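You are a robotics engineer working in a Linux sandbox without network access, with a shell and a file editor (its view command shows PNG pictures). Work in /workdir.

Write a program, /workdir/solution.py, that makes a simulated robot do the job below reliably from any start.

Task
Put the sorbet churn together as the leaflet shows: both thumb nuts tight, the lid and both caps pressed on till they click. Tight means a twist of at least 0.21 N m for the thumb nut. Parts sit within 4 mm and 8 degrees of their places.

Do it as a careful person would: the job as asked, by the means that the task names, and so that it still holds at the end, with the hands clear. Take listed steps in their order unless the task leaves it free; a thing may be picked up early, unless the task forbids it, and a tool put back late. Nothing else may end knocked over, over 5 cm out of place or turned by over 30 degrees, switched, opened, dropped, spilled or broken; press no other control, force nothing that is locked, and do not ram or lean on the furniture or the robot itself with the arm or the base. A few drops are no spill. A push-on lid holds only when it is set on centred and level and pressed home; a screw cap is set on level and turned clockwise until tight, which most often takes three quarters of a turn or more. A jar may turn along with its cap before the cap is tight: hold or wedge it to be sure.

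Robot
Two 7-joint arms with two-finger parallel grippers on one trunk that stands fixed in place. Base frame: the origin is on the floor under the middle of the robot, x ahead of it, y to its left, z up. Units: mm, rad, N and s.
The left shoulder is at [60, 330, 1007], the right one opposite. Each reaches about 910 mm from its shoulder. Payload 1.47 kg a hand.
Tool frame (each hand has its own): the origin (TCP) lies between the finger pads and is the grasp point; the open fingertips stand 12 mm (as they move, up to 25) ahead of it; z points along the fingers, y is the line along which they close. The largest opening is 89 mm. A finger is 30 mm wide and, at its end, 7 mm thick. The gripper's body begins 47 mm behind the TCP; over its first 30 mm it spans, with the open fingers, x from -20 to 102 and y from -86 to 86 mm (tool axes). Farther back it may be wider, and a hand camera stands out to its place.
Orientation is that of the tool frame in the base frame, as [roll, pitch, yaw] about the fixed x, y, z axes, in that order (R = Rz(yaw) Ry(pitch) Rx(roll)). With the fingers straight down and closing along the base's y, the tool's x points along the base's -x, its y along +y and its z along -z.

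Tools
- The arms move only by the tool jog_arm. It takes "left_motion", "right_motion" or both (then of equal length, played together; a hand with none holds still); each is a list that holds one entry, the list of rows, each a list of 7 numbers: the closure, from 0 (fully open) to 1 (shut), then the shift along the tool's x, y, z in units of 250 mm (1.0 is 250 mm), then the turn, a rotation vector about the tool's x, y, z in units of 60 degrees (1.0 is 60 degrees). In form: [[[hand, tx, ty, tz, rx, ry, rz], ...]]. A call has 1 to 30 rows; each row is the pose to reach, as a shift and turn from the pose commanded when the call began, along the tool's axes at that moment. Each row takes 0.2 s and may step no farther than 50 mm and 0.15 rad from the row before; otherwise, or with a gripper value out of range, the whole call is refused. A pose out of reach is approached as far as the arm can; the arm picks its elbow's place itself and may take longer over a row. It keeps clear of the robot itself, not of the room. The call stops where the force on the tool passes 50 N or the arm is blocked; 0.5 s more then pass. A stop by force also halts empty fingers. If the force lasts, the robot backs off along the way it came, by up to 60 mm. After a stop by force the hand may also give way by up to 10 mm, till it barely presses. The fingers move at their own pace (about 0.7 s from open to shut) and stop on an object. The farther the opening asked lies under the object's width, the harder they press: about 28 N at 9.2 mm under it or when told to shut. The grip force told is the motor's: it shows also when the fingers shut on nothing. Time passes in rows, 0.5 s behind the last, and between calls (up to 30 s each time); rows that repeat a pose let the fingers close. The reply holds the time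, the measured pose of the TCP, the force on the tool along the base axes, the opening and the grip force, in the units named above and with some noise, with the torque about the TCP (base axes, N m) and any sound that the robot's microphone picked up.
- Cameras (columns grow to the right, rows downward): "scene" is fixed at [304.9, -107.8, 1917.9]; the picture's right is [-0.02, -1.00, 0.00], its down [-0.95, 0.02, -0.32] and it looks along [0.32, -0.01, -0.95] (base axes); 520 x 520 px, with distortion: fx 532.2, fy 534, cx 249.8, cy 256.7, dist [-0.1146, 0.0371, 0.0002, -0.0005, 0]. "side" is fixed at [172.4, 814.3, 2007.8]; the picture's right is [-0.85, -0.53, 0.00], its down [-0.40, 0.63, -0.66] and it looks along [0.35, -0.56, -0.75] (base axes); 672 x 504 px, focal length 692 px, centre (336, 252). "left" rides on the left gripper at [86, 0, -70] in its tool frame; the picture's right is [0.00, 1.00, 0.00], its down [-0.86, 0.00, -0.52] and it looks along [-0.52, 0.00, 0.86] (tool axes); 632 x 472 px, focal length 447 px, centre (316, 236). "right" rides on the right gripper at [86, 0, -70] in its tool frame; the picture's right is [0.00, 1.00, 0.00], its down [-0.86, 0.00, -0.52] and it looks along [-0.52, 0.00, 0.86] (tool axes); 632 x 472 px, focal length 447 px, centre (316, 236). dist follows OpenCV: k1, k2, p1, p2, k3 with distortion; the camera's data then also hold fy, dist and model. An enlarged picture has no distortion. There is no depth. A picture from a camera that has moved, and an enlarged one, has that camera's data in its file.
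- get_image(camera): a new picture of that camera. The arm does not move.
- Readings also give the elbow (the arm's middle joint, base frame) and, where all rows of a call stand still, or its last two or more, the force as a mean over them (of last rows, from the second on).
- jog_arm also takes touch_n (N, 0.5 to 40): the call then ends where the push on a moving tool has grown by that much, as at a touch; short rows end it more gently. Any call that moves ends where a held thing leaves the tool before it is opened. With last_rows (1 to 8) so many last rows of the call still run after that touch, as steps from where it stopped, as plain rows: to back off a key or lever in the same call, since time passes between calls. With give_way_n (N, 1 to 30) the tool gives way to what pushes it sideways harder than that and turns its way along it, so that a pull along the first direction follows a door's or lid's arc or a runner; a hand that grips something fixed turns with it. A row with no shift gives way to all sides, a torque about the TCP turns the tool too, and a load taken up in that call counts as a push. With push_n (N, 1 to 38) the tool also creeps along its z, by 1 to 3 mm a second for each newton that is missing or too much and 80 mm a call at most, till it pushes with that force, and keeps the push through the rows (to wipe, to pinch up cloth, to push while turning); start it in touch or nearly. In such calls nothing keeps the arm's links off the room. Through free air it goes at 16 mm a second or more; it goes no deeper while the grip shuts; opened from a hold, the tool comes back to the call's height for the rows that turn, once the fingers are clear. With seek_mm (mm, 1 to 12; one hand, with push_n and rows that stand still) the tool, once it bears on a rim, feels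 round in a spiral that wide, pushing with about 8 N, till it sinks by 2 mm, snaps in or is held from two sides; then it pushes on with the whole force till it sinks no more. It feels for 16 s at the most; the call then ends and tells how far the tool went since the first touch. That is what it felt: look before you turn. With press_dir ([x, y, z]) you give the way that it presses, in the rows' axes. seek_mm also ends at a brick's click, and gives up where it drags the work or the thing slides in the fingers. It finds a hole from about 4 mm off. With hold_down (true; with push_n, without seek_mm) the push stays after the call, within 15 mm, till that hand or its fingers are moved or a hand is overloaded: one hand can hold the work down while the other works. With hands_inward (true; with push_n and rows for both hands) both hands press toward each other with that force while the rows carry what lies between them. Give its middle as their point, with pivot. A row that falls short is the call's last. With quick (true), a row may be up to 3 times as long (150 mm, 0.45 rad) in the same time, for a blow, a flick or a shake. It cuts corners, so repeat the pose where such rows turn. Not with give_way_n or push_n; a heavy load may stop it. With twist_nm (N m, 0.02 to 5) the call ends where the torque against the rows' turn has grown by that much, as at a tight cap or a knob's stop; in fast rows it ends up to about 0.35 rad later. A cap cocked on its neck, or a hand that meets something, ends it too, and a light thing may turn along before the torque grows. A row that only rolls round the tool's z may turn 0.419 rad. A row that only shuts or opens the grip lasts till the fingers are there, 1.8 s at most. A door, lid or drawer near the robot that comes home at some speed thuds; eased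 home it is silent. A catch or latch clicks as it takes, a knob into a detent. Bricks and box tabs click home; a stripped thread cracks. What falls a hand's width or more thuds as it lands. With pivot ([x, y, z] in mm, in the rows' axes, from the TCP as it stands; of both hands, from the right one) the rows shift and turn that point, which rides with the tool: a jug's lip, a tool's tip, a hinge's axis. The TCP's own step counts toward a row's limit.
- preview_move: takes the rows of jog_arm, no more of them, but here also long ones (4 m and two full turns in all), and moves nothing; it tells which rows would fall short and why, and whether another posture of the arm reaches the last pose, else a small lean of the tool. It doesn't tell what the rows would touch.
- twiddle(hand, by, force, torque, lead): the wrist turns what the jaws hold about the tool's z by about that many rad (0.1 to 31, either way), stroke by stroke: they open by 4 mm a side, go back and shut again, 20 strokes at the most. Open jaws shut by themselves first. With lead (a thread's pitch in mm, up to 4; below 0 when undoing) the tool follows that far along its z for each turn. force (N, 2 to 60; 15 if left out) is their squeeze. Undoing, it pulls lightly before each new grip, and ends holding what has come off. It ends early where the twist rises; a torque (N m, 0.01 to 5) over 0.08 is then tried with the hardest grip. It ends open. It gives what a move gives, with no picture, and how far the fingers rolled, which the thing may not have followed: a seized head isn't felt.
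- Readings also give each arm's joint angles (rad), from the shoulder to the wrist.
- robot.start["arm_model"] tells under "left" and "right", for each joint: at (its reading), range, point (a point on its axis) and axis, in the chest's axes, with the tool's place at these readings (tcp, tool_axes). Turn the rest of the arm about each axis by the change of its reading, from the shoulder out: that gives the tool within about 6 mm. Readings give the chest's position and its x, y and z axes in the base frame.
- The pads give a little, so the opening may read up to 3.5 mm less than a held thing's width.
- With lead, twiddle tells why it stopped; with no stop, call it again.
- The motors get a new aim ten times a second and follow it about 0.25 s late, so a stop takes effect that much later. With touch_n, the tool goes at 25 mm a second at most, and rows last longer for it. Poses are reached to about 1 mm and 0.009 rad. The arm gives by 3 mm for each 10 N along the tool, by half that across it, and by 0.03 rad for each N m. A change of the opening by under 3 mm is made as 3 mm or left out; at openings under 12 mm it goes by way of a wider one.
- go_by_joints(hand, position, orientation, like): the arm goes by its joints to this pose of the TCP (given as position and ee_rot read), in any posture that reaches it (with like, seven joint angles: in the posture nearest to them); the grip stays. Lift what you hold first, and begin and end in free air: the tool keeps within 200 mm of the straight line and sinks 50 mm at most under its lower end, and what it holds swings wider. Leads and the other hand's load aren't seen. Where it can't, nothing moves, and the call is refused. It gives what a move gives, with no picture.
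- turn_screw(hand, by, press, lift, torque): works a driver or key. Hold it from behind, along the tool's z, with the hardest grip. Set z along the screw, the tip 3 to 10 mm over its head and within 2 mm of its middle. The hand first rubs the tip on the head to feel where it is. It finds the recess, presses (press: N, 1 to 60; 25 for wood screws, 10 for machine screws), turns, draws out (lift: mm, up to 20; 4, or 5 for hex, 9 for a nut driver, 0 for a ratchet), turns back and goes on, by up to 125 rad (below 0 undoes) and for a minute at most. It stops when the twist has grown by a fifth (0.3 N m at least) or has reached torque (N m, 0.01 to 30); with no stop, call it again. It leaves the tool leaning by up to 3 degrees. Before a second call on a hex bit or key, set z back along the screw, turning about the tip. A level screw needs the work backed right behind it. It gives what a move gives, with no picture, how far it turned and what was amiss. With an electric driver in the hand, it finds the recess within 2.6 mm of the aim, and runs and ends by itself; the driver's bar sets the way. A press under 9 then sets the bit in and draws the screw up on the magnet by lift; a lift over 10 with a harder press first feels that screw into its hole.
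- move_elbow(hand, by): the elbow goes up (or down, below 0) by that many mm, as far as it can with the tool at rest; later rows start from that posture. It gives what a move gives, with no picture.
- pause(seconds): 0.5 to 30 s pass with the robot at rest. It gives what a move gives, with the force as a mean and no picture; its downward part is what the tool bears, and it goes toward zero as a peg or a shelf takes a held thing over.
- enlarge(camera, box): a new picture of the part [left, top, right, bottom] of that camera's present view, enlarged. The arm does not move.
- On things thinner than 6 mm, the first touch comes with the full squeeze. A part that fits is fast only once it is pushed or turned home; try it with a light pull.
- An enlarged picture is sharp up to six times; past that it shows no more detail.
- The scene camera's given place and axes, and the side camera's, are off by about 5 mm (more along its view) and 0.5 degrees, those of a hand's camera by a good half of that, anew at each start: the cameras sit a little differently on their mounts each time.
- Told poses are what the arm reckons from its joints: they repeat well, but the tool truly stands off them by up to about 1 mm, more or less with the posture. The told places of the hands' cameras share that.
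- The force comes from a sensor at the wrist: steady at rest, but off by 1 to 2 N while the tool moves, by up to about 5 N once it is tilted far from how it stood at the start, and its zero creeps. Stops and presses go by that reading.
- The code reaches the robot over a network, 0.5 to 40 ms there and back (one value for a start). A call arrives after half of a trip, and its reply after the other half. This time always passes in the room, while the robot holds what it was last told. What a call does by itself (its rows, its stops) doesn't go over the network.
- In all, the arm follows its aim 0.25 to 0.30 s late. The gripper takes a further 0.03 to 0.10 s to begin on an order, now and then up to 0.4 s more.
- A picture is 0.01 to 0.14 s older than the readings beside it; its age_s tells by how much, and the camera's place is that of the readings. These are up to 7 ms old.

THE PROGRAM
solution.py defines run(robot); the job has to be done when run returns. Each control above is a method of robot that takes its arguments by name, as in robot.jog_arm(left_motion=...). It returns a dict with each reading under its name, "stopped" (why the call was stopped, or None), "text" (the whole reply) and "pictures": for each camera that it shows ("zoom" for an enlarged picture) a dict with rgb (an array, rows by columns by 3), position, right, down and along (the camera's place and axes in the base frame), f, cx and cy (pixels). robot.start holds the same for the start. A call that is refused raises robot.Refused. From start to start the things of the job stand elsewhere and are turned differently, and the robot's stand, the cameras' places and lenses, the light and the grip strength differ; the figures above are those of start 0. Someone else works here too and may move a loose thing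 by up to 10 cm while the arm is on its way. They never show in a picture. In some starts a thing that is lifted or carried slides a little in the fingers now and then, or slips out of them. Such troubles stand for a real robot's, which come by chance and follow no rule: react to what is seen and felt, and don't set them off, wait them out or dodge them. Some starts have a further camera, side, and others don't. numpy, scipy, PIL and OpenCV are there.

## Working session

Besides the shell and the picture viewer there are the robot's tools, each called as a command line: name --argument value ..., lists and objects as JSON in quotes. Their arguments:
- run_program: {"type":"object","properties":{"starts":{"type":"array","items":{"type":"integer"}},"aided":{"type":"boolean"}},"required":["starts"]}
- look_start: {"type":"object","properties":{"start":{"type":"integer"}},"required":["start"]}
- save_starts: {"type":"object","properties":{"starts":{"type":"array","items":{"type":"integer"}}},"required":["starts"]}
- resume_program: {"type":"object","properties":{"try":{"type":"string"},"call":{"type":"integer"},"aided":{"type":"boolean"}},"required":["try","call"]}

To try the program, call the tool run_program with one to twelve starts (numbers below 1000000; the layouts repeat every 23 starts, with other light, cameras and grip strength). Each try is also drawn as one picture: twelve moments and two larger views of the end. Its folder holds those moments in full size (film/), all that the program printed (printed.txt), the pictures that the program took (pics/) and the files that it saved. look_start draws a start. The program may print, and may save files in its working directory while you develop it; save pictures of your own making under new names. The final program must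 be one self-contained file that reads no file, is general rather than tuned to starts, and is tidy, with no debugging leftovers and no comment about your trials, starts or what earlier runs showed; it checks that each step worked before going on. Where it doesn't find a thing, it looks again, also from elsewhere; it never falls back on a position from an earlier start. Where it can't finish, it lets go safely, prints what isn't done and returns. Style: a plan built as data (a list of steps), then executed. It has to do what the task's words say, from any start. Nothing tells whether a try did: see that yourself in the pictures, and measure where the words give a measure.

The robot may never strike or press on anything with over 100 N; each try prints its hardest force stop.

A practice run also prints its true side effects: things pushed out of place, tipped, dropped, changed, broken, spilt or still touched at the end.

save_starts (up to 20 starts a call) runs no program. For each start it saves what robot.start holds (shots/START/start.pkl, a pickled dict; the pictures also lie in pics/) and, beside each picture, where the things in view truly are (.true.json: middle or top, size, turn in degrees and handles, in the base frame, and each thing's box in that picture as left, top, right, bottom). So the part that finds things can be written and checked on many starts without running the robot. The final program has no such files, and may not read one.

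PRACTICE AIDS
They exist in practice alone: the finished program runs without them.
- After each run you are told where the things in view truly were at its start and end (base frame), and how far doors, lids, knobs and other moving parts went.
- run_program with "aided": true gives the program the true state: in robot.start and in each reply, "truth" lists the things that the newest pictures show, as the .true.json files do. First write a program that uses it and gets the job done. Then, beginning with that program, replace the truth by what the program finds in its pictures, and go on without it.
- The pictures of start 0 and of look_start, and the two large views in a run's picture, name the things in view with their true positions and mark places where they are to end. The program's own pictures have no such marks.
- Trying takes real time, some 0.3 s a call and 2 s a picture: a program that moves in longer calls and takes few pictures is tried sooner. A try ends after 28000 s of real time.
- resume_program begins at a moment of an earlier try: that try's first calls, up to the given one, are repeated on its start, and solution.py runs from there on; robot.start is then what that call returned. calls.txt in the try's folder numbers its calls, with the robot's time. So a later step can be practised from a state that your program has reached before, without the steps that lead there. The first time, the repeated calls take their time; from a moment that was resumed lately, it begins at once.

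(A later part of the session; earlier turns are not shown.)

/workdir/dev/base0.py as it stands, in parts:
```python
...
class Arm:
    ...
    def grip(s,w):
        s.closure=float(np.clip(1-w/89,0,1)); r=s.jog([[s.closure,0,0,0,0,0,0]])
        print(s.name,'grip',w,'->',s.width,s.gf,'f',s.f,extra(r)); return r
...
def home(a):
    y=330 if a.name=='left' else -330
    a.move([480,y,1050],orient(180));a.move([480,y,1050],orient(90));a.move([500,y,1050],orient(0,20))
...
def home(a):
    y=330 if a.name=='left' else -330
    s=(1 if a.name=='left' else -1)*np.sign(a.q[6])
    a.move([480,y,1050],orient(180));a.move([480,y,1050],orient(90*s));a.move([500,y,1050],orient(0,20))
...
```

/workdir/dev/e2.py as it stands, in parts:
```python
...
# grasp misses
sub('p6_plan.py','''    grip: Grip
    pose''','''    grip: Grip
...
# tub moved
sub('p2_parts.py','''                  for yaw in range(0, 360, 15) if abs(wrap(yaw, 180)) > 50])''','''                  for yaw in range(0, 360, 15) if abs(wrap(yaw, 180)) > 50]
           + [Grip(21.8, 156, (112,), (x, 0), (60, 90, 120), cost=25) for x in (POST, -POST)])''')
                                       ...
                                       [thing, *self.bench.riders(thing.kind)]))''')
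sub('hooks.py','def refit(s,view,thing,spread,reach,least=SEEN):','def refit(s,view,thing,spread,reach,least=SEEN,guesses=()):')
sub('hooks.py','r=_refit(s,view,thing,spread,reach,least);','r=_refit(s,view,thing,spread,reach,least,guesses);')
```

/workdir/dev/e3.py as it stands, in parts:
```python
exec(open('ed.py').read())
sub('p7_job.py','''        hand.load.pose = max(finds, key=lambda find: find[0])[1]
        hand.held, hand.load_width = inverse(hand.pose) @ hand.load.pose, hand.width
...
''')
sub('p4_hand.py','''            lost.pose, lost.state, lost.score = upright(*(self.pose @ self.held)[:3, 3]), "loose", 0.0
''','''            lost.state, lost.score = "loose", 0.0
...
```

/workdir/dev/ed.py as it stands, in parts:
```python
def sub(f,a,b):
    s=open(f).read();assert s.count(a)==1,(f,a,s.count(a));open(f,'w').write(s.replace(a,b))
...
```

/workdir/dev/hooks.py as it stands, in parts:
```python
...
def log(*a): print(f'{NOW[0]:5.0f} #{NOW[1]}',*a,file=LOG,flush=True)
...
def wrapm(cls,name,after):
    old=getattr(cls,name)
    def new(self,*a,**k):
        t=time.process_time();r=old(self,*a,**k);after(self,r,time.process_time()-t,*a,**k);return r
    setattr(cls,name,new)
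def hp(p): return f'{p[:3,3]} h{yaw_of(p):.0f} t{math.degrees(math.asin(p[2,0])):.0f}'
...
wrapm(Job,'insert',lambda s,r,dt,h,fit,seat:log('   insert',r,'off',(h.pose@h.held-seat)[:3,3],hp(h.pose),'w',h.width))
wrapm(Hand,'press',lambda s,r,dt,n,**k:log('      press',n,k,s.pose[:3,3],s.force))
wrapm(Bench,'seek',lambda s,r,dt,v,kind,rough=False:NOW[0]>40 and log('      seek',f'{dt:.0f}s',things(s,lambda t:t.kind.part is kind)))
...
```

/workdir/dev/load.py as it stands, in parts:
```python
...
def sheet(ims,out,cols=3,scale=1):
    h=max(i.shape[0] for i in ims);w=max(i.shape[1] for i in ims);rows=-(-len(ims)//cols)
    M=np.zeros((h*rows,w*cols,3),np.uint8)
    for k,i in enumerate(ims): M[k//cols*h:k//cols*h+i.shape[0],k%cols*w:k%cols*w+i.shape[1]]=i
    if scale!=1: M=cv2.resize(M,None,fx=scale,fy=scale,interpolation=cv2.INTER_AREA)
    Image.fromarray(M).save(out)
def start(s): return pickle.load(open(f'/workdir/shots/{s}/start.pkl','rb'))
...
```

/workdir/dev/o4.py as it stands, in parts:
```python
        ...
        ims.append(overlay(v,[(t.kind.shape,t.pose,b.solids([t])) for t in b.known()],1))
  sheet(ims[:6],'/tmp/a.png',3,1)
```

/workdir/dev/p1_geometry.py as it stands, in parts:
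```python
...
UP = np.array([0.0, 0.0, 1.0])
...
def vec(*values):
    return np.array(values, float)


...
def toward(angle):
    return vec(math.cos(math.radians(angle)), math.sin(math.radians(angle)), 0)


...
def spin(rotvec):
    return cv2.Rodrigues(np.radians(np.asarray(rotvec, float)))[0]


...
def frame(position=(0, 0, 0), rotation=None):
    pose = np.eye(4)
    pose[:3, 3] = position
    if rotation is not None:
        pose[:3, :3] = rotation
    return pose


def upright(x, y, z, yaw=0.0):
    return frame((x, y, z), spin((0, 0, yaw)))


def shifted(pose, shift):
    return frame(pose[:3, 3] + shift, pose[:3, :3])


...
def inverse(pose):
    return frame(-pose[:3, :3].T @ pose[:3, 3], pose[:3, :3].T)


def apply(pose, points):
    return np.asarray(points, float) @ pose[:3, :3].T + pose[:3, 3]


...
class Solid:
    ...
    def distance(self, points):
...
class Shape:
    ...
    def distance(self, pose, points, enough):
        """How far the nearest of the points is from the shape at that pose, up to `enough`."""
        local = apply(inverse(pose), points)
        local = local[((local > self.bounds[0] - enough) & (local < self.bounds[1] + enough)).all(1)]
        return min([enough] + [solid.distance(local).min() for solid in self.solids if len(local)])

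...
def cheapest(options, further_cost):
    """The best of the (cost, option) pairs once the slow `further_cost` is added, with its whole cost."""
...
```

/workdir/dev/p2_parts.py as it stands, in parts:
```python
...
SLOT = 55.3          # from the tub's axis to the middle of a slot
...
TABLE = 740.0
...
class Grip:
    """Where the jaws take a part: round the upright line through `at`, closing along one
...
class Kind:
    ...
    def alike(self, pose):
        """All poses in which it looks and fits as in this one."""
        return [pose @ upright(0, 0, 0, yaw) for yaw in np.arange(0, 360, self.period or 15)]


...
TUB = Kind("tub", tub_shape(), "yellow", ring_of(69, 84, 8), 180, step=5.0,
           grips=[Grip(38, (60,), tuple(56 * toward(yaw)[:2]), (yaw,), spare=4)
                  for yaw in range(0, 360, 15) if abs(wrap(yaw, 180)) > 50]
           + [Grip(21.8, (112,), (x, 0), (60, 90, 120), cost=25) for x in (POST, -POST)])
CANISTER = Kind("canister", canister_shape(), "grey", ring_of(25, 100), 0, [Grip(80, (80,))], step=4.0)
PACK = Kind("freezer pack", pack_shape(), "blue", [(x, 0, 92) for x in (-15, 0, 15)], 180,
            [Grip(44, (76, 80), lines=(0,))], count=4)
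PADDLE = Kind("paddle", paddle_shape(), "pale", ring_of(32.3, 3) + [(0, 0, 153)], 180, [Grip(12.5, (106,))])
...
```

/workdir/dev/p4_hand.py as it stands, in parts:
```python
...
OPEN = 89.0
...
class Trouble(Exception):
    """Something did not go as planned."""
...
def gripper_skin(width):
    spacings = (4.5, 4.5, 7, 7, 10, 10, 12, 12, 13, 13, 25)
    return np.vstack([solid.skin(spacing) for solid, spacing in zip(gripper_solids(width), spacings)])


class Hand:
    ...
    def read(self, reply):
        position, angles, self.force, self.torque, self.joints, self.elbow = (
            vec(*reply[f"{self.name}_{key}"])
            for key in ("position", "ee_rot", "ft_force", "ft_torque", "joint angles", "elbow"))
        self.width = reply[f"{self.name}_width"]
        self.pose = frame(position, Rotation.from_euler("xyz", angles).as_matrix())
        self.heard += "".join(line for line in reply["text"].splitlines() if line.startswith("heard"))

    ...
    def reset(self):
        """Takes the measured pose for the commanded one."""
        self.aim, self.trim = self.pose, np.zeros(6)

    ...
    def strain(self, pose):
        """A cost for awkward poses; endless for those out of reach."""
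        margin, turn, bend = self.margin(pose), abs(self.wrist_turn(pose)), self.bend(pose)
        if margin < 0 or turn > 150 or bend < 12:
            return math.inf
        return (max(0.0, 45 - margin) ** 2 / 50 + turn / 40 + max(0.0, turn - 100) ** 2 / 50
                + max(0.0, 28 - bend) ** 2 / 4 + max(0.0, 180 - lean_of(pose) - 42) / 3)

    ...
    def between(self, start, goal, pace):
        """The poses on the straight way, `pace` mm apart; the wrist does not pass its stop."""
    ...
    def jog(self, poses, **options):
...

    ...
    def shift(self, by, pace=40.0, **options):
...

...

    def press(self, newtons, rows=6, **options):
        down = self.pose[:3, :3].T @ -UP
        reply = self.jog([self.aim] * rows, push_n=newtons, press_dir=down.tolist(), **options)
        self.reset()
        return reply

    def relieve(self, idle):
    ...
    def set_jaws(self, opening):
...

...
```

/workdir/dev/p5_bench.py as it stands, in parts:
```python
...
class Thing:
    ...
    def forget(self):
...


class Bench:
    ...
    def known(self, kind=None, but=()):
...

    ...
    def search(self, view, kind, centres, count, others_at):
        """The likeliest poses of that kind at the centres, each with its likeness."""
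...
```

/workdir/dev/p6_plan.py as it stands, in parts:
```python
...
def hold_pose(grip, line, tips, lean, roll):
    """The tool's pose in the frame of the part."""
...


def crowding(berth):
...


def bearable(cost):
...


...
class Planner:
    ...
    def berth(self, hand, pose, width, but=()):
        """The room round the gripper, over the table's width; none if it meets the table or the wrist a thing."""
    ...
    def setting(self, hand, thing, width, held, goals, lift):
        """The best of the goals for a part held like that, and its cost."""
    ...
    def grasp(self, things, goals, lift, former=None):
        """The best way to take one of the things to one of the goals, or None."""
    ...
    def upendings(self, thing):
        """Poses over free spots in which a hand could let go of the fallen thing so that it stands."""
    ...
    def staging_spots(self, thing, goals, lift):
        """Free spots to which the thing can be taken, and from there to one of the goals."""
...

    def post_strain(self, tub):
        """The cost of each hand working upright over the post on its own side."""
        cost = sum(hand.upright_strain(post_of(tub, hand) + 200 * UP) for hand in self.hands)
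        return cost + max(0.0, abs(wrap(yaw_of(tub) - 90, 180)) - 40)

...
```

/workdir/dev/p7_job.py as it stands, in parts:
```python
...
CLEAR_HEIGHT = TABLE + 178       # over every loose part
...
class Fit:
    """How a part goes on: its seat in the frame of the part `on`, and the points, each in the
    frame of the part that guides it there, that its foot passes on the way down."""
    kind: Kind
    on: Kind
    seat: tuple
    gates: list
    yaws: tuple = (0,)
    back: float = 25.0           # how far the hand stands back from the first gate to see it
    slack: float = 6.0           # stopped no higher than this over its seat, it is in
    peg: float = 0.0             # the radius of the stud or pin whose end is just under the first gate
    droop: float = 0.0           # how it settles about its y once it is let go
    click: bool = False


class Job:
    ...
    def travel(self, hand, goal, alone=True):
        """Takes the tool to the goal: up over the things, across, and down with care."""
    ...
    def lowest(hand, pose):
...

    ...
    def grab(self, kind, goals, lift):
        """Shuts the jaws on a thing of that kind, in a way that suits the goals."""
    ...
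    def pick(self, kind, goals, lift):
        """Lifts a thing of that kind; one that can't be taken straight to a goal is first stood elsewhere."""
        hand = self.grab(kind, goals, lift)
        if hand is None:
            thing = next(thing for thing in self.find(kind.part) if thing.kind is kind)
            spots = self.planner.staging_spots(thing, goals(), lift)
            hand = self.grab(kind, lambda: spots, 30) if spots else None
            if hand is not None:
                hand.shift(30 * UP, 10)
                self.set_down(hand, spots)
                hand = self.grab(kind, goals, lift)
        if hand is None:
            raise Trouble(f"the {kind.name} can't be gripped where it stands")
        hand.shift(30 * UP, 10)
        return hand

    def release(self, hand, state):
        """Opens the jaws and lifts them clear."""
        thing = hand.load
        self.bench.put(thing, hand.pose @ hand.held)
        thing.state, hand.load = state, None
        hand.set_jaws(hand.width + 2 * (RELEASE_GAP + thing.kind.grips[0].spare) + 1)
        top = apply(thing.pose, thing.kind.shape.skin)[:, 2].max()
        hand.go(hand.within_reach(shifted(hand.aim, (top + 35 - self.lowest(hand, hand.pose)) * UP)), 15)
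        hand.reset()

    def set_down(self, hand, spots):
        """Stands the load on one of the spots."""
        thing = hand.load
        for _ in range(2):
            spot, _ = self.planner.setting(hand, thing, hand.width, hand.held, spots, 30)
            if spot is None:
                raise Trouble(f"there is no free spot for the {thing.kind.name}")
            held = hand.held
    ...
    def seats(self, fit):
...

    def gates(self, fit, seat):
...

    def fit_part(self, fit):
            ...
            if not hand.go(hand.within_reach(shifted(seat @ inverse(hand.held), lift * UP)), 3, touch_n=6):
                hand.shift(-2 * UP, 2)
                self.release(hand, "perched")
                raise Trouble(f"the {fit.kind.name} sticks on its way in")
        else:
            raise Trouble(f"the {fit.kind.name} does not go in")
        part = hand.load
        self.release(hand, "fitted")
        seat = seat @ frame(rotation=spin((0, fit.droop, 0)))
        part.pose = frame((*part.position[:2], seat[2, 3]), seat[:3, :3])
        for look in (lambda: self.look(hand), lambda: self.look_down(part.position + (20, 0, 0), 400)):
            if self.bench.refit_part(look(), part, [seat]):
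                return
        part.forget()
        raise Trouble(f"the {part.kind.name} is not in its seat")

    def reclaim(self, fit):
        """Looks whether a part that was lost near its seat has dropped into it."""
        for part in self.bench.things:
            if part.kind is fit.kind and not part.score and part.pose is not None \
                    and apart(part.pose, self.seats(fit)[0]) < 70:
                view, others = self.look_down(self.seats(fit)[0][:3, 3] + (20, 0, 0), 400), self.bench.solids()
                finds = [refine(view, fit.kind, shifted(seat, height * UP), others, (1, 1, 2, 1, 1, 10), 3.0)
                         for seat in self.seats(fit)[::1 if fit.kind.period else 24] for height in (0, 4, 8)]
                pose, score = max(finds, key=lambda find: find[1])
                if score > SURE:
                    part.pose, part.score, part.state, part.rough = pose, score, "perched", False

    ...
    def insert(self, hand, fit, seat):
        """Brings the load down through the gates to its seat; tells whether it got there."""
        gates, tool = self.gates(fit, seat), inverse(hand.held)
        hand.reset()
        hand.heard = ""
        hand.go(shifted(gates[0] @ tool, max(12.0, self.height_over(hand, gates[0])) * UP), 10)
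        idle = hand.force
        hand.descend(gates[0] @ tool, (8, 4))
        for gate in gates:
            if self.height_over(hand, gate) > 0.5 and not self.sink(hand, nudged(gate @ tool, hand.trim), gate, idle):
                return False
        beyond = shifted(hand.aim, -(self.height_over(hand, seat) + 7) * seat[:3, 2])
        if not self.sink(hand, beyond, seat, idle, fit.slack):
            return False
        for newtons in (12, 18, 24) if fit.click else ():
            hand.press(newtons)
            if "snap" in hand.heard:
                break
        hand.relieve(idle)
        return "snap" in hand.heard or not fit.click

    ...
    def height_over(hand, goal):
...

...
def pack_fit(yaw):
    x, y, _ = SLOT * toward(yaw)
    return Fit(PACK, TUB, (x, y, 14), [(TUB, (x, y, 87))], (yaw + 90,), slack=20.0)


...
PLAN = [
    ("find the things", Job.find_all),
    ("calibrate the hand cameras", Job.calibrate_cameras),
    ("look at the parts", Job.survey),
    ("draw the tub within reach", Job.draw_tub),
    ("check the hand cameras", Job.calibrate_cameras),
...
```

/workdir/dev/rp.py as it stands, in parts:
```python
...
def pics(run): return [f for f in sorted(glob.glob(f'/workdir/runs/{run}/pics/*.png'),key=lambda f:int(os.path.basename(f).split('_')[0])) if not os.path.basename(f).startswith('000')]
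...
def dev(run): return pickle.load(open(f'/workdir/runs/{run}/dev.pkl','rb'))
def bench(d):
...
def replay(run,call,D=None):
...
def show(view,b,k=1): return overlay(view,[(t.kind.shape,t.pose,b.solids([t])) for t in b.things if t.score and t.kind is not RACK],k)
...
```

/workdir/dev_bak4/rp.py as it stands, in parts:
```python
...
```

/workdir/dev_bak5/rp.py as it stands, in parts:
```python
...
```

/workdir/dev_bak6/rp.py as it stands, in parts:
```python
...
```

```bash
cd /workdir; cat > dev/t3.py <<'E'
import glob,re,sys
for f in sorted(glob.glob('runs/0[12]*_start*/log.txt')):
    L=open(f).read().split('\n');step='';plan='';tg=0;n=0;ev=[]
    for l in L:
        m=re.match(r'\s*(\d+) #(\d+) (.*)',l)
        if not m: continue
        t=int(m[1]);r=m[3]
        if '(real' in r: step=r.split('(')[0][:16]
        if r.strip().startswith('plan') and 'None' not in r: plan=re.search(r't-?\d+ open',r)[0][:-5]
        if 'grabbed' in r: tg=t;n+=1;c=int(m[2]);w=r.split()[2]
        if 'left the tool' in r: ev.append(f"  OUT   {step:16} g{n} {plan} +{t-tg}s call+{int(m[2])-c} {re.search(r'row \d+',r)[0]}")
        m2=re.search(r'in grip (\S+) by \[(.*?)\]',r)
        if m2:
            v=[float(x) for x in m2[2].split()]
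            if abs(v[2])>1.5 or abs(v[4])>6: ev.append(f"  slide {step:16} g{n} {plan} +{t-tg}s {m2[1]} {v[0],v[2],v[4]}")
    if ev and int(f[5:8])>=20:
        for e in ev: print(f[5:18].ljust(14),e)
E
python3 dev/t3.py
```

```text
020_start0/lo    slide FREEZER PACK 2 I g4 t12 +62s 0.87 (1.0, 2.8, 1.4)
020_start0/lo    slide FREEZER PACK 3 I g5 t12 +61s 0.93 (0.0, 5.1, 1.2)
020_start0/lo    slide CROSS BAR OVER T g9 t24 +8s 0.81 (-1.6, 4.0, 0.4)
020_start0/lo    slide LEFT THUMB NUT O g10 t18 +8s 0.93 (-3.3, 2.0, -1.6)
020_start0/lo    slide RIGHT THUMB NUT  g12 t42 +12s 0.92 (-2.6, 5.5, -0.5)
020_start18/l    slide CROSS BAR OVER T g9 t18 +7s 0.85 (-1.7, 3.8, 0.5)
020_start9/lo    slide CROSS BAR OVER T g9 t24 +8s 0.88 (-2.2, 4.5, 1.0)
020_start9/lo    slide GREEN CAP PRESSE g15 t18 +8s 0.96 (-1.3, 3.6, 6.0)
021_start25/l    OUT   FREEZER PACK 2 I g4 t30 +1s call+1 row 3
021_start25/l    OUT   FREEZER PACK 3 I g6 t12 +9s call+4 row 22
021_start25/l    slide FREEZER PACK 3 I g7 t12 +10s 0.82 (-0.8, -4.6, 0.5)
021_start26/l    slide FREEZER PACK 1 I g3 t18 +12s 0.82 (-0.8, -6.7, 0.5)
021_start28/l    slide FREEZER PACK 1 I g3 t30 +10s 0.62 (-0.2, -5.0, 0.1)
021_start28/l    slide FREEZER PACK 2 I g4 t24 +13s 0.90 (1.0, -2.1, -0.6)
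021_start28/l    slide CROSS BAR OVER T g9 t18 +8s 0.65 (-0.1, -1.8, 0.5)
021_start32/l    slide FREEZER PACK 1 I g3 t12 +12s 0.67 (0.9, -12.5, -0.5)
021_start32/l    slide FREEZER PACK 4 I g6 t12 +11s 0.70 (0.8, -7.0, -0.5)
021_start34/l    slide FREEZER PACK 3 I g4 t12 +13s 0.80 (-0.4, -4.0, 0.3)
021_start34/l    slide CROSS BAR OVER T g8 t24 +9s 0.77 (0.1, -2.1, -0.3)
021_start37/l    slide FREEZER PACK 3 I g4 t12 +11s 0.84 (-1.2, -5.1, 0.7)
021_start38/l    OUT   CANISTER INTO TH g2 t18 +3s call+2 row 5
021_start38/l    slide FREEZER PACK 3 I g6 t12 +11s 0.80 (-1.4, -11.2, 0.8)
021_start41/l    slide FREEZER PACK 3 I g5 t12 +14s 0.84 (-0.5, -4.7, 0.3)
021_start41/l    slide CROSS BAR OVER T g9 t18 +8s 0.83 (0.1, -2.0, -0.5)
021_start41/l    slide RIGHT THUMB NUT  g11 t30 +9s 0.59 (-0.0, 1.9, 0.0)
021_start41/l    slide RIGHT THUMB NUT  g11 t30 +17s 0.68 (1.0, 0.3, -6.9)
021_start41/l    slide RIGHT THUMB NUT  g11 t30 +44s 0.65 (-1.7, -4.8, -1.2)
021_start42/l    slide FREEZER PACK 3 I g5 t12 +14s 0.82 (-1.1, -4.3, 0.7)
022_start16/l    slide CANISTER INTO TH g2 t18 +12s 0.81 (0.1, -2.0, -0.2)
022_start23/l    slide GREEN CAP PRESSE g15 t18 +65s 0.84 (-3.6, 1.0, 6.4)
022_start41/l    OUT   FREEZER PACK 4 I g6 t30 +1s call+1 row 3
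022_start6/lo    slide WOODEN GRIP ONTO g14 t24 +9s 0.81 (1.1, -2.2, 0.1)
024_start47/l    OUT   FREEZER PACK 1 I g3 t30 +2s call+1 row 3
024_start58/l    OUT   FREEZER PACK 2 I g4 t24 +2s call+1 row 3
024_start62/l    OUT   FREEZER PACK 1 I g3 t30 +1s call+1 row 3
024_start63/l    slide RED CAP PRESSED  g13 t18 +9s 0.69 (0.5, -3.9, -0.7)
025_start103/    slide FREEZER PACK 1 I g5 t36 +17s 0.85 (-0.7, -3.8, 0.3)
025_start94/l    slide CANISTER INTO TH g2 t18 +12s 0.87 (0.1, -2.2, -0.2)
025_start94/l    slide DROP WOODEN GRIP g5 t12 +31s 0.80 (1.1, -1.8, 0.1)
026_start111/    slide FREEZER PACK 4 I g6 t30 +12s 0.85 (-1.0, -9.1, 0.5)
026_start118/    OUT   LEFT THUMB NUT O g10 t18 +2s call+1 row 3
026_start126/    slide FREEZER PACK 4 I g5 t30 +9s 0.88 (0.6, -2.0, -0.4)
026_start131/    slide FREEZER PACK 3 I g5 t12 +13s 0.88 (-0.2, -6.1, -0.7)
026_start132/    slide FREEZER PACK 2 I g4 t24 +11s 0.89 (0.1, -4.7, -0.2)
026_start62/l    OUT   CANISTER INTO TH g2 t18 +19s call+11 row 9
026_start62/l    slide CROSS BAR OVER T g10 t24 +10s 0.79 (-0.0, -2.2, 0.3)
026_start62/l    slide GREEN CAP PRESSE g16 t18 +9s 1.00 (-1.6, -8.2, -0.7)
027_start0/lo    OUT   DROP FREEZER PAC g3 t18 +1s call+1 row 3
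027_start2/lo    slide CANISTER INTO TH g2 t18 +13s 0.75 (-0.1, -2.4, -0.1)
027_start2/lo    slide FREEZER PACK 1 I g3 t30 +12s 0.73 (-1.8, -3.7, 1.1)
027_start2/lo    slide FREEZER PACK 2 I g5 t30 +15s 0.70 (-0.3, -6.3, 0.4)
028_start2/lo    slide RIGHT RED HUB CA g3 t34 +38s 0.91 (-8.9, -7.7, 1.4)
028_start2/lo    slide DROP WOODEN GRIP g4 t48 +6s 0.76 (3.3, -4.9, -9.2)
029_start201/    OUT   FREEZER PACK 4 I g6 t30 +2s call+1 row 3
029_start201/    slide LID PRESSED ON   g9 t18 +10s 0.80 (-1.5, -2.2, -0.7)
029_start207/    slide FREEZER PACK 1 I g3 t30 +18s 0.68 (0.2, -6.2, -0.5)
029_start207/    slide FREEZER PACK 4 I g6 t30 +10s 1.00 (-23.7, -0.9, 15.0)
029_start207/    OUT   CRANK ONTO THE P g15 t24 +2s call+1 row 3
029_start208/    OUT   FREEZER PACK 3 I g5 t12 +10s call+4 row 12
029_start210/    OUT   FREEZER PACK 4 I g6 t30 +3s call+2 row 5
029_start210/    OUT   FREEZER PACK 4 I g8 t12 +1s call+1 row 3
```

```bash
cd /workdir/dev; cat load.py rp.py f4.py | cut -c1-260; ls ../runs/029_start210/pics | tail -5; ls ../runs/029_start210/film
```

```text
import pickle,sys,json,time,glob
for f in sorted(glob.glob('/workdir/dev/p[0-9]_*.py')): exec(compile(open(f).read(),f,'exec'))
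from PIL import Image
np.set_printoptions(precision=2,suppress=True,linewidth=170)
def overlay(view,items,k=1):
    im=cv2.resize((np.clip(view.rgb,0,1)*255).astype(np.uint8),None,fx=k,fy=k,interpolation=cv2.INTER_CUBIC)
    for shape,pose,*o in items:
        i,px,n=view.trace(shape,pose,*o)
        for p in px: cv2.circle(im,tuple(int(round(v)) for v in ((p+.5)*k-.5)*16),int(16*.8),(255,0,255),-1,cv2.LINE_AA,4)
    return im
def sheet(ims,out,cols=3,scale=1):
    h=max(i.shape[0] for i in ims);w=max(i.shape[1] for i in ims);rows=-(-len(ims)//cols)
    M=np.zeros((h*rows,w*cols,3),np.uint8)
    for k,i in enumerate(ims): M[k//cols*h:k//cols*h+i.shape[0],k%cols*w:k%cols*w+i.shape[1]]=i
    if scale!=1: M=cv2.resize(M,None,fx=scale,fy=scale,interpolation=cv2.INTER_AREA)
    Image.fromarray(M).save(out)
def start(s): return pickle.load(open(f'/workdir/shots/{s}/start.pkl','rb'))
def true(s,cam='scene'): return json.load(open(f'/workdir/shots/{s}/pics/000_{cam}.true.json'))['things']
exec(open('/workdir/dev/load.py').read())
import os
K={k.name+(str(FALLEN.index(k)) if k.standing else ''):k for k in PARTS+FALLEN+(TRAY,LEAFLET,RACK)}
def pics(run): return [f for f in sorted(glob.glob(f'/workdir/runs/{run}/pics/*.png'),key=lambda f:int(os.path.basename(f).split('_')[0])) if not os.path.basename(f).startswith('000')]
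def picture(f):
    d=json.load(open(f[:-4]+'.json'));d['rgb']=np.array(Image.open(f).convert('RGB'));return d
def dev(run): return pickle.load(open(f'/workdir/runs/{run}/dev.pkl','rb'))
def bench(d):
    b=Bench();b.things[:]=[Thing(K[n],*r) for n,*r in d['things']];b.tub=b.things[0];b.sides=d['sides'];return b
def replay(run,call,D=None):
    D=D or dev(run);v=min(D['views'],key=lambda v:abs(v['call']-call));i=int(v['hand']=='right')
    view=View(picture(pics(run)[v['pic']-1]),[s.placed(v['pose']) for s in gripper_solids(v['width'])[:6]])
    view.pose=v['pose']@v['after']['hands'][i][0]
    return view,bench(v['before']),bench(v['after']),v
def show(view,b,k=1): return overlay(view,[(t.kind.shape,t.pose,b.solids([t])) for t in b.things if t.score and t.kind is not RACK],k)
hp=lambda p:f'{p[:3,3].round()} h{yaw_of(p):.0f} t{math.degrees(math.asin(p[2,0])):.0f}'
exec(open('rp.py').read())
class R: start=start(0)
STEP={'canister':'canister into','freezer pack':'freezer pack 2','thumb nut':'left thumb nut onto','crank':'crank onto','red hub cap':'red cap','wooden grip':'wooden','green grip cap':'green cap'}
runs=[r[8:] for r in sorted(glob.glob('../runs/026_*'))]
rng=np.random.default_rng(int(sys.argv[1]))
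for run in runs[int(sys.argv[1])::2][:4]:
  D=dev(run)
  for kind in FALLEN[:-1]:
    d=[d for n,d in D['states'].values() if n.startswith(STEP[kind.name])]
    if not d: continue
    b=bench(d[0]);job=Job(R);job.bench=job.planner.bench=b;P=job.planner
    thing=[t for t in b.known(kind.part) if t.state=='loose'][0];home=thing.position.copy();thing.kind=kind
    for _ in range(500):
        p=home+rng.normal(0,25,3)+(b.tub.position-home)*rng.uniform(0,.8)*(kind.part in(PACK,CANISTER))
        pose=upright(*p[:2],b.floor(kind,frame(p)),rng.uniform(0,360))
        if b.berth(apply(pose,kind.shape.skin),[thing])>3 and p[0]>575: break
    thing.pose=pose;t0=time.time()
    spots=goals=P.upendings(thing)
    g=P.grasp([thing],goals,30);out=g and f'direct {g.hand.name} {hp(g.pose)}'
    if not g:
        st=P.staging_spots(thing,goals,30)
        out='NO GRIP' if st is None else f'staged {st[0][:2,3].round()} {yaw_of(st[0]):.0f}' if st else 'NO STAGE'
    print(run[9:],kind.name,pose[:2,3].round(),round(yaw_of(pose)),'stand',len(spots)//len(kind.part.alike(pose)),out,f'{time.time()-t0:.0f}s',flush=True)
479_right.png
485_left.json
485_left.png
489_left.json
489_left.png
00_0s.png
01_42s.png
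02_80s.png
03_105s.png
04_160s.png
05_229s.png
06_287s.png
07_421s.png
08_524s.png
09_665s.png
10_935s.png
11_1011s.png
```

```bash
cd /workdir/dev; python3 - <<'E'
exec(open('rp.py').read())
D=dev('029_start210');fs=pics('029_start210')
ims=[]
for c in (262,326,353,392):
    view,b0,b1,v=replay('029_start210',c,D);ims.append(show(view,b1))
sheet(ims,'/tmp/a.png',2)
E
```

```text
(no output)
```

View /tmp/a.png

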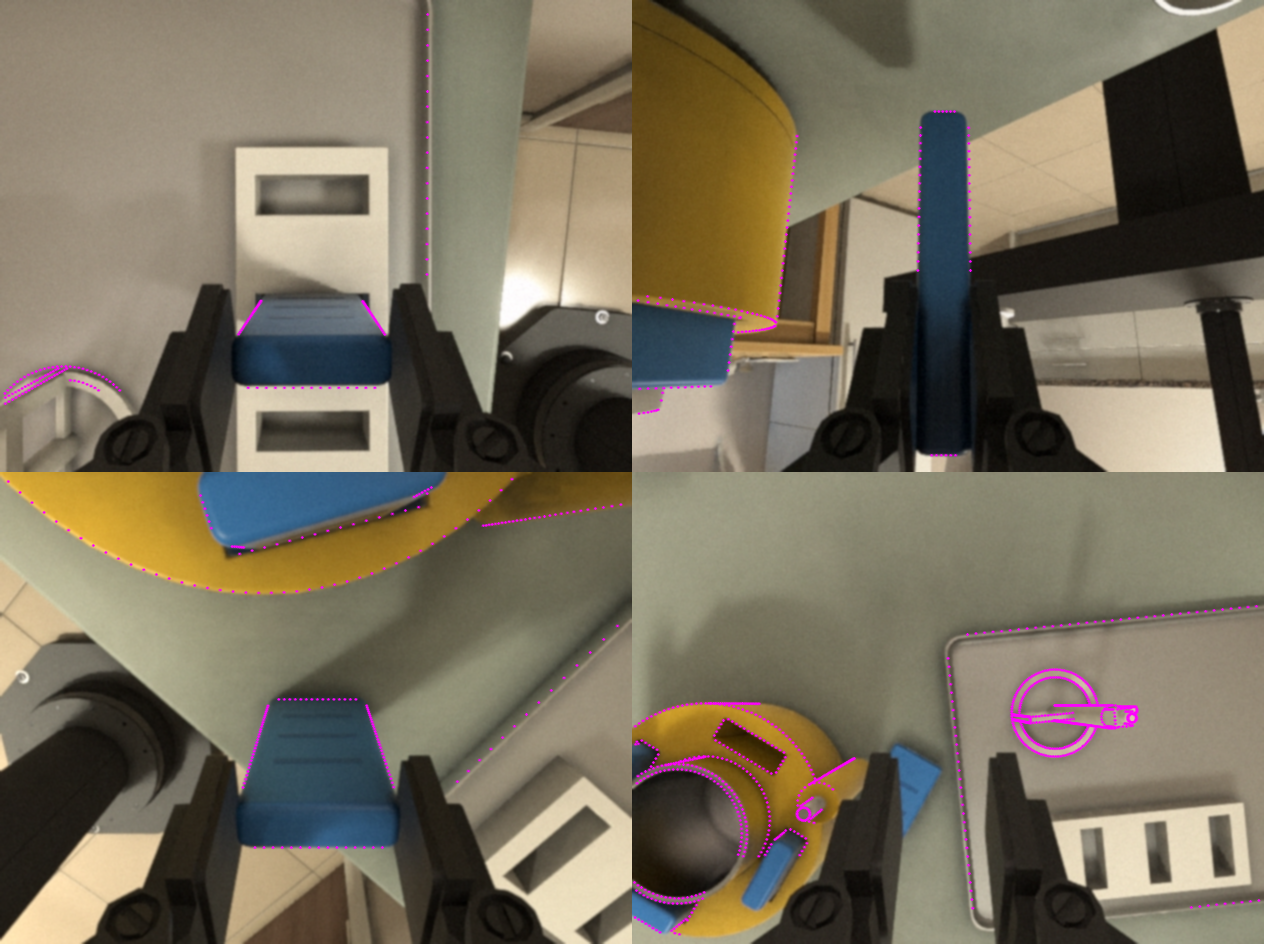

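```bash
cd /workdir/dev; python3 - <<'E'
exec(open('ed.py').read())
sub('p2_parts.py','[Grip(44, (76, 80), lines=(0,))], count=4)','[Grip(44, (56,), lines=(0,)), Grip(44, (76, 80), lines=(0,), cost=20)], count=4)')
sub('p2_parts.py','[Grip(80, (80,))], step=4.0)','[Grip(80, (76,))], step=4.0)')
sub('p7_job.py','''    droop: float = 0.0           # how it settles about its y once it is let go
''','''    sinks: float = 0.0           # how far it slides on down once it is let go,
    droop: float = 0.0           # and how it then settles about its y
''')
sub('p7_job.py','seat = seat @ frame(rotation=spin((0, fit.droop, 0)))','seat = seat @ frame(-fit.sinks * UP, spin((0, fit.droop, 0)))')
sub('p7_job.py','''                         for seat in self.seats(fit)[::1 if fit.kind.period else 24] for height in (0, 4, 8)]
''','''                         for seat in self.seats(fit)[::1 if fit.kind.period else 24]
                         for height in vec(0, 4, 8) - fit.sinks]
''')
sub('p7_job.py','''        beyond = shifted(hand.aim, -(self.height_over(hand, seat) + 7) * seat[:3, 2])
''','''        beyond = shifted(hand.aim, -(self.height_over(hand, seat) + (0 if fit.sinks else 7)) * seat[:3, 2])
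''')
sub('p7_job.py','''    x, y, _ = SLOT * toward(yaw)
    return Fit(PACK, TUB, (x, y, 14), [(TUB, (x, y, 87))], (yaw + 90,), slack=20.0)
''','''    """A pack is held well down its sides, so the fingers reach the tub's top a little before it is home."""
    x, y, _ = SLOT * toward(yaw)
    return Fit(PACK, TUB, (x, y, 33), [(TUB, (x, y, 87))], (yaw + 90,), slack=15.0, sinks=19.0)
''')
# drag
sub('p6_plan.py','''    def post_strain(self, tub):
''','''    def dragging(self, thing):
        """How shut fingertips on its top can drag a low thing into the open: the hand, its pose and the shift."""
        outline, skin, options = self.bench.outline(), apply(thing.pose, thing.kind.shape.skin), []
        top, shares = (*skin.mean(0)[:2], skin[:, 2].max()), np.linspace(0, 1, 7)
        poses = [upright(*top, heading) @ hold_pose(Grip(0, ()), 90, 0, lean, 0)
                 for heading in range(0, 360, 20) for lean in (0, 15, 30, 45)]
        for by in (length * toward(angle) for length in (50, 80, 110) for angle in range(0, 360, 10)):
            berths = [self.bench.berth(skin + share * by, [thing], 60.0) for share in shares]
            inside = cv2.pointPolygonTest(outline, tuple((top + by)[:2]), True) > 40
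            if inside and min(berths) > -4 and berths[-1] > berths[0] + 5:
                cost = np.linalg.norm(by) / 20 + (60 - berths[-1]) / 2 - 3 * min(0.0, *berths)
                options += [(cost + bearable(max(hand.strain(pose), hand.strain(shifted(pose, by)))), (hand, pose, by))
                            for hand in self.hands for pose in poses]

        def room(option):
            hand, pose, by = option
            return bearable(crowding(min(self.berth(hand, shifted(pose, share * by), 0, [thing]) for share in shares)))

        return cheapest(options, room)[0] if top[2] < TABLE + 65 else None

    def post_strain(self, tub):
''')
sub('p7_job.py','''            hand = self.grab(kind, lambda: spots, 30) if spots else None
            if hand is not None:
                hand.shift(30 * UP, 10)
                self.set_down(hand, spots)
                hand = self.grab(kind, goals, lift)
        if hand is None:
            raise Trouble(f"the {kind.name} can't be gripped where it stands")
        hand.shift(30 * UP, 10)
        return hand
''','''            hand = self.grab(kind, lambda: spots, 30) if spots else None
            if hand is None:
                self.drag(thing)
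            else:
                hand.shift(30 * UP, 10)
                self.set_down(hand, spots)
                hand = self.grab(kind, goals, lift)
        if hand is None:
            raise Trouble(f"the {kind.name} could not be gripped where it was")
        hand.shift(30 * UP, 10)
        return hand

    def drag(self, thing):
        """Drags a thing that is hemmed in to where there is more room, if there is a way."""
        way = self.planner.dragging(thing)
        if way is not None:
            hand, pose, by = way
            self.travel(hand, shifted(pose, (CLEAR_HEIGHT + 10 - self.lowest(hand, pose)) * UP))
            hand.set_jaws(0)
            self.travel(hand, shifted(pose, 10 * UP))
            if not hand.shift(-16 * UP, 1.5, touch_n=3):
                hand.press(4, hand.between(hand.aim, shifted(hand.aim, by), 4))
            hand.shift((CLEAR_HEIGHT - self.lowest(hand, hand.pose)) * UP, 15)
            hand.set_jaws(OPEN)
            thing.pose = shifted(thing.pose, by)
            thing.forget()
''')
sub('p4_hand.py','''    def press(self, newtons, rows=6, **options):
        down = self.pose[:3, :3].T @ -UP
        reply = self.jog([self.aim] * rows, push_n=newtons, press_dir=down.tolist(), **options)
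        self.reset()
        return reply
''','''    def press(self, newtons, way=()):
        """Presses straight down, on the spot or all along the way."""
        down = self.pose[:3, :3].T @ -UP
        self.jog(way or [self.aim] * 6, push_n=newtons, press_dir=down.tolist())
        self.reset()
''')
sub('p7_job.py','tries=5','tries=7')
sub('hooks.py',"wrapm(Hand,'press',lambda s,r,dt,n,**k:","wrapm(Planner,'dragging',lambda s,r,dt,t:log('   DRAG',f'{dt:.0f}s',r and (r[0].name,hp(r[1]),r[2])))\nwrapm(Hand,'press',lambda s,r,dt,n,*a,**k:")
E
grep -n "press(" p*.py; grep -n "def pick" -A4 p7_job.py
cat > t.py <<'E'
exec(open('rp.py').read())
class R: start=start(0)
D=dev('029_start210');b=bench(D['views'][-1]['after']);job=Job(R);job.bench=job.planner.bench=b;P=job.planner
thing=[t for t in b.known(PACK) if t.kind.standing][0];print(hp(thing.pose),hp(b.tub.pose),thing.askew,thing.pose)
t0=time.time();r=P.dragging(thing);print(time.time()-t0,r and (r[0].name,hp(r[1]),r[2]))
if r:
    thing.pose=shifted(thing.pose,r[2]);g=P.grasp([thing],P.upendings(thing),30);print(g and hp(g.pose));print(P.staging_spots(thing,P.upendings(thing),30) if not g else '')
E
python3 t.py; python3 - <<'E'
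exec(open('/workdir/dev/rp.py').read())
class R: start=start(0)
for run in sorted(glob.glob('/workdir/runs/029_*')):
    run=run[14:];D=dev(run);out=[]
    for (n,d),step in zip([(n,d) for n,d in D['states'].values() if n.startswith(('canister','freezer'))],PLAN[5:10]):
        b=bench(d);job=Job(R);job.bench=job.planner.bench=b;P=job.planner;fit=step[2]
        th=[t for t in b.known(fit.kind) if t.state=='loose' and t.kind is fit.kind]
        if not th: continue
        seat=job.seats(fit)[0];lift=(job.gates(fit,seat)[0]-seat)[2,3]+15
        g=P.grasp(th,job.seats(fit),lift)
        if not g: out.append('NONE');continue
        s,c=P.setting(g.hand,g.thing,g.grip.width,g.held,job.seats(fit),lift)
        out.append(f"{g.tips} {hp(g.pose).split()[-1]} b{P.berth(g.hand,g.pose,g.opening,[g.thing]):.0f}/{P.berth(g.hand,s@inverse(g.held),min(89,g.grip.width+9),[g.thing]):.1f} c{c:.0f}")
    print(run,' | '.join(out))
E
```

```text
p4_hand.py:213:    def press(self, newtons, way=()):
p7_job.py:303:                hand.press(4, hand.between(hand.aim, shifted(hand.aim, by), 4))
p7_job.py:474:            hand.press(newtons)
p7_job.py:499:                    hand.press(8)
276:    def pick(self, kind, goals, lift):
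277-        """Lifts a thing of that kind; one that can't be taken straight to a goal is first stood elsewhere."""
278-        hand = self.grab(kind, goals, lift)
279-        if hand is None:
280-            thing = next(thing for thing in self.find(kind.part) if thing.kind is kind)
[635. -90. 746.] h153 t-8 [640.  18. 740.] h104 t-0 True [[ -0.88  -0.46  -0.14 634.57]
 [  0.46  -0.89   0.04 -89.83]
 [ -0.14  -0.03   0.99 745.98]
 [  0.     0.     0.     1.  ]]
5.7045252323150635 ('right', '[ 635. -100.  794.] h100 t45', array([-50.,   0.,   0.]))
None
None
029_start20 76 t18 b10/9.2 c1 | 56 t30 b10/3.0 c13 | 76 t18 b10/2.8 c10 | 76 t12 b10/2.9 c10 | 56 t30 b10/3.2 c9
029_start200 76 t18 b10/8.8 c1 | 56 t30 b10/3.2 c11 | 56 t24 b10/1.7 c20 | 76 t12 b10/2.9 c9 | 56 t30 b10/2.8 c11
029_start201 76 t18 b10/8.8 c1 | 76 t12 b10/2.9 c11 | 56 t24 b10/1.7 c18 | 76 t12 b10/2.9 c9 | 56 t30 b10/3.2 c9
029_start202 76 t18 b10/8.8 c1 | 76 t12 b10/2.9 c11 | 56 t30 b10/3.1 c10 | 76 t12 b10/2.9 c10 | 56 t30 b10/3.2 c9
029_start203 76 t18 b10/8.8 c1 | 76 t12 b10/2.9 c11 | 56 t30 b10/3.2 c13 | 76 t12 b10/2.9 c10 | 56 t30 b10/3.2 c9
029_start207 76 t18 b10/9.2 c1 | 56 t30 b10/3.2 c12 | 56 t24 b10/1.7 c25 | 76 t12 b10/2.9 c10 | 56 t30 b10/2.8 c11
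029_start208 76 t18 b10/8.8 c1 | 76 t12 b10/2.9 c11 | 56 t30 b10/2.8 c11 | 76 t12 b10/2.9 c9
029_start209 76 t18 b10/8.8 c2 | 76 t12 b10/2.9 c10 | 56 t30 b10/2.6 c12 | 76 t12 b10/2.9 c10 | 56 t30 b10/2.9 c10
029_start21 76 t18 b10/8.8 c1 | 76 t12 b10/2.9 c10 | 56 t30 b10/3.1 c9 | 76 t12 b10/2.9 c10 | 56 t30 b10/3.0 c14
029_start210 76 t18 b10/8.8 c1 | 76 t12 b10/2.9 c11 | 56 t30 b10/3.2 c12 | 56 t30 b10/3.2 c10 | 56 t30 b10/3.2 c9
029_start211 76 t18 b10/8.8 c1 | 76 t12 b10/2.9 c11 | 56 t30 b10/2.9 c16 | 76 t12 b10/2.9 c10 | 56 t30 b10/3.2 c9
029_start22 76 t18 b10/8.8 c2 | 76 t12 b10/2.9 c10 | 56 t30 b10/3.2 c10 | 76 t12 b10/2.9 c10 | 56 t30 b10/3.2 c9
```

```bash
cd /workdir/dev; python3 - <<'E'
exec(open('/workdir/dev/rp.py').read())
class R: start=start(0)
run='029_start208';D=dev(run)
for (n,d),step in list(zip([(n,d) for n,d in D['states'].values() if n.startswith(('canister','freezer'))],PLAN[5:10]))[1:4]:
    b=bench(d);job=Job(R);job.bench=job.planner.bench=b;P=job.planner;fit=step[2];hand=job.hands[1]
    th=[t for t in b.known(fit.kind) if t.state=='loose' and t.kind is fit.kind]
    print(n,hp(b.tub.pose))
    for lean in (-12,0,6,12,18,24,30,36):
        out=[]
        for tips,z in ((76,14),(80,14),(56,33),(56,38),(56,44)):
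            hold=hold_pose(PACK.grips[0],0,tips,lean,0)
            goals=[shifted(s,(z-33)*UP) for s in job.seats(fit)]
            out.append(' '.join(f"{P.berth(hand,s@hold,53,th):4.1f}/{min(99,hand.strain(s@hold)):2.0f}" for s in goals))
        hold=hold_pose(PACK.grips[0],0,56,lean,0)
        print(f'{lean:3}',' | '.join(out),'  rack',[round(min(P.berth(hand,a@hold,58,[t]),t.distance(apply(a@hold,gripper_skin(58)),10)),1) for t in th[:2] for a in PACK.alike(t.pose)])
E
```

```text
freezer pack 1 into its slot [635.  21. 740.] h89 t0
-12 -2.4/ 2 -0.7/ 2 |  1.5/ 2  2.1/ 2 | -3.4/ 2 -0.7/ 2 |  1.5/ 2  2.1/ 2 |  2.1/ 2  2.1/ 2   rack [np.float64(8.0), np.float64(7.6), np.float64(8.0), np.float64(8.0)]
  0 -3.2/ 2 -3.2/ 2 | -2.7/ 2 -2.7/ 2 | -4.2/ 2 -4.2/ 2 | -2.7/ 2 -2.7/ 2 |  1.8/ 2  1.8/ 2   rack [np.float64(8.0), np.float64(7.9), np.float64(8.0), np.float64(8.0)]
  6 -0.9/ 2 -2.6/ 2 |  0.8/ 2 -1.1/ 2 | -1.9/ 2 -3.6/ 2 |  0.8/ 2 -1.1/ 2 |  1.7/ 2  2.3/ 2   rack [np.float64(8.0), np.float64(8.0), np.float64(8.0), np.float64(8.0)]
 12 -0.7/ 2 -2.4/ 2 |  2.1/ 2  1.5/ 2 | -0.7/ 2 -3.4/ 2 |  2.1/ 2  1.5/ 2 |  2.1/ 3  2.1/ 2   rack [np.float64(8.0), np.float64(8.0), np.float64(8.0), np.float64(8.0)]
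 18  0.9/ 3 -2.6/ 2 |  1.8/ 3  1.2/ 2 | -0.1/ 3 -3.1/ 2 |  1.8/ 3  1.2/ 2 |  1.8/ 3  1.6/ 2   rack [np.float64(8.0), np.float64(8.0), np.float64(8.0), np.float64(8.0)]
 24  1.7/ 5 -1.3/ 2 |  1.7/ 5  0.7/ 2 |  1.7/ 5 -1.3/ 2 |  1.7/ 5  0.7/ 2 |  1.7/ 6  1.4/ 2   rack [np.float64(8.0), np.float64(8.0), np.float64(8.0), np.float64(8.0)]
 30  3.2/ 9 -0.3/ 2 |  3.2/10  1.8/ 2 |  2.7/ 9 -1.3/ 2 |  3.2/10  1.8/ 2 |  3.2/10  2.0/ 2   rack [np.float64(8.0), np.float64(8.0), np.float64(8.0), np.float64(8.0)]
 36  0.9/16 -0.8/ 2 |  2.7/16  1.7/ 2 |  0.3/16 -0.8/ 2 |  2.7/16  1.7/ 2 |  5.9/17  2.0/ 2   rack [np.float64(-1.0), np.float64(8.0), np.float64(8.0), np.float64(8.0)]
freezer pack 2 into its slot [635.  22. 740.] h89 t0
-12 -2.4/99 -0.7/99 |  1.5/99  2.1/99 | -3.4/99 -0.7/99 |  1.5/99  2.1/99 |  2.1/99  2.1/99   rack [np.float64(8.0), np.float64(8.0), np.float64(8.0), np.float64(8.0)]
  0 -3.2/99 -3.2/99 | -2.7/99 -2.7/99 | -4.2/99 -4.2/99 | -2.7/99 -2.7/99 |  1.8/99  1.8/99   rack [np.float64(8.0), np.float64(8.0), np.float64(8.0), np.float64(8.0)]
  6 -0.9/18 -2.6/99 |  0.8/18 -1.1/99 | -1.9/17 -3.6/99 |  0.8/18 -1.1/99 |  1.7/19  2.3/99   rack [np.float64(8.0), np.float64(8.0), np.float64(8.0), np.float64(8.0)]
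 12 -0.7/ 1 -2.4/99 |  2.1/ 1  1.5/99 | -0.7/ 1 -3.4/99 |  2.1/ 1  1.5/99 |  2.1/ 1  2.1/99   rack [np.float64(8.0), np.float64(8.0), np.float64(8.0), np.float64(8.0)]
 18  0.9/ 0 -2.6/99 |  1.8/ 0  1.2/99 | -0.1/ 0 -3.1/99 |  1.8/ 0  1.2/99 |  1.8/ 0  1.7/99   rack [np.float64(8.0), np.float64(8.0), np.float64(8.0), np.float64(8.0)]
 24  1.7/ 0 -1.3/99 |  1.7/ 0  0.7/99 |  1.7/ 0 -1.3/99 |  1.7/ 0  0.7/99 |  1.7/ 0  1.6/99   rack [np.float64(8.0), np.float64(8.0), np.float64(8.0), np.float64(8.0)]
 30  3.2/17 -0.3/99 |  3.2/15  1.8/99 |  2.8/17 -1.3/99 |  3.2/15  1.8/99 |  3.2/12  2.0/99   rack [np.float64(8.0), np.float64(8.0), np.float64(8.0), np.float64(8.0)]
 36  1.0/99 -0.8/99 |  2.8/99  1.7/99 |  0.4/99 -0.8/99 |  2.8/99  1.7/99 |  6.0/99  2.0/99   rack [np.float64(8.0), np.float64(8.0), np.float64(8.0), np.float64(8.0)]
freezer pack 3 into its slot [635.  22. 740.] h89 t0
-12 -2.4/99 -0.7/ 0 |  1.5/99  2.1/ 0 | -3.4/99 -0.7/ 0 |  1.5/99  2.1/ 0 |  2.1/99  2.1/ 1   rack [np.float64(8.0), np.float64(8.0), np.float64(8.0), np.float64(8.0)]
  0 -3.2/99 -3.2/ 0 | -2.7/99 -2.7/ 0 | -4.2/99 -4.2/ 0 | -2.7/99 -2.7/ 0 |  1.8/99  1.8/ 0   rack [np.float64(8.0), np.float64(8.0), np.float64(8.0), np.float64(8.0)]
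  6 -0.9/99 -2.6/ 0 |  0.8/99 -1.1/ 0 | -1.9/99 -3.6/ 0 |  0.8/99 -1.1/ 0 |  1.8/99  2.3/ 0   rack [np.float64(8.0), np.float64(8.0), np.float64(8.0), np.float64(8.0)]
 12 -0.7/99 -2.4/ 0 |  2.1/99  1.5/ 0 | -0.7/99 -3.4/ 0 |  2.1/99  1.5/ 0 |  2.1/99  2.1/ 0   rack [np.float64(8.0), np.float64(8.0), np.float64(8.0), np.float64(8.0)]
 18  0.9/99 -2.6/ 0 |  1.8/99  1.2/ 0 | -0.1/99 -3.1/ 0 |  1.8/99  1.2/ 0 |  1.8/99  1.7/ 0   rack [np.float64(8.0), np.float64(8.0), np.float64(8.0), np.float64(8.0)]
 24  1.7/99 -1.3/22 |  1.7/99  0.7/19 |  1.7/99 -1.3/22 |  1.7/99  0.7/19 |  1.7/99  1.7/16   rack [np.float64(8.0), np.float64(8.0), np.float64(8.0), np.float64(8.0)]
 30  3.2/99 -0.3/99 |  3.2/99  1.8/99 |  2.9/99 -1.3/99 |  3.2/99  1.8/99 |  3.2/99  2.0/99   rack [np.float64(8.0), np.float64(8.0), np.float64(-9.8), np.float64(8.0)]
 36  1.0/99 -0.8/99 |  3.0/99  1.7/99 |  0.7/99 -0.8/99 |  3.0/99  1.7/99 |  6.1/99  2.0/99   rack [np.float64(8.0), np.float64(8.0), np.float64(-35.9), np.float64(8.0)]
```

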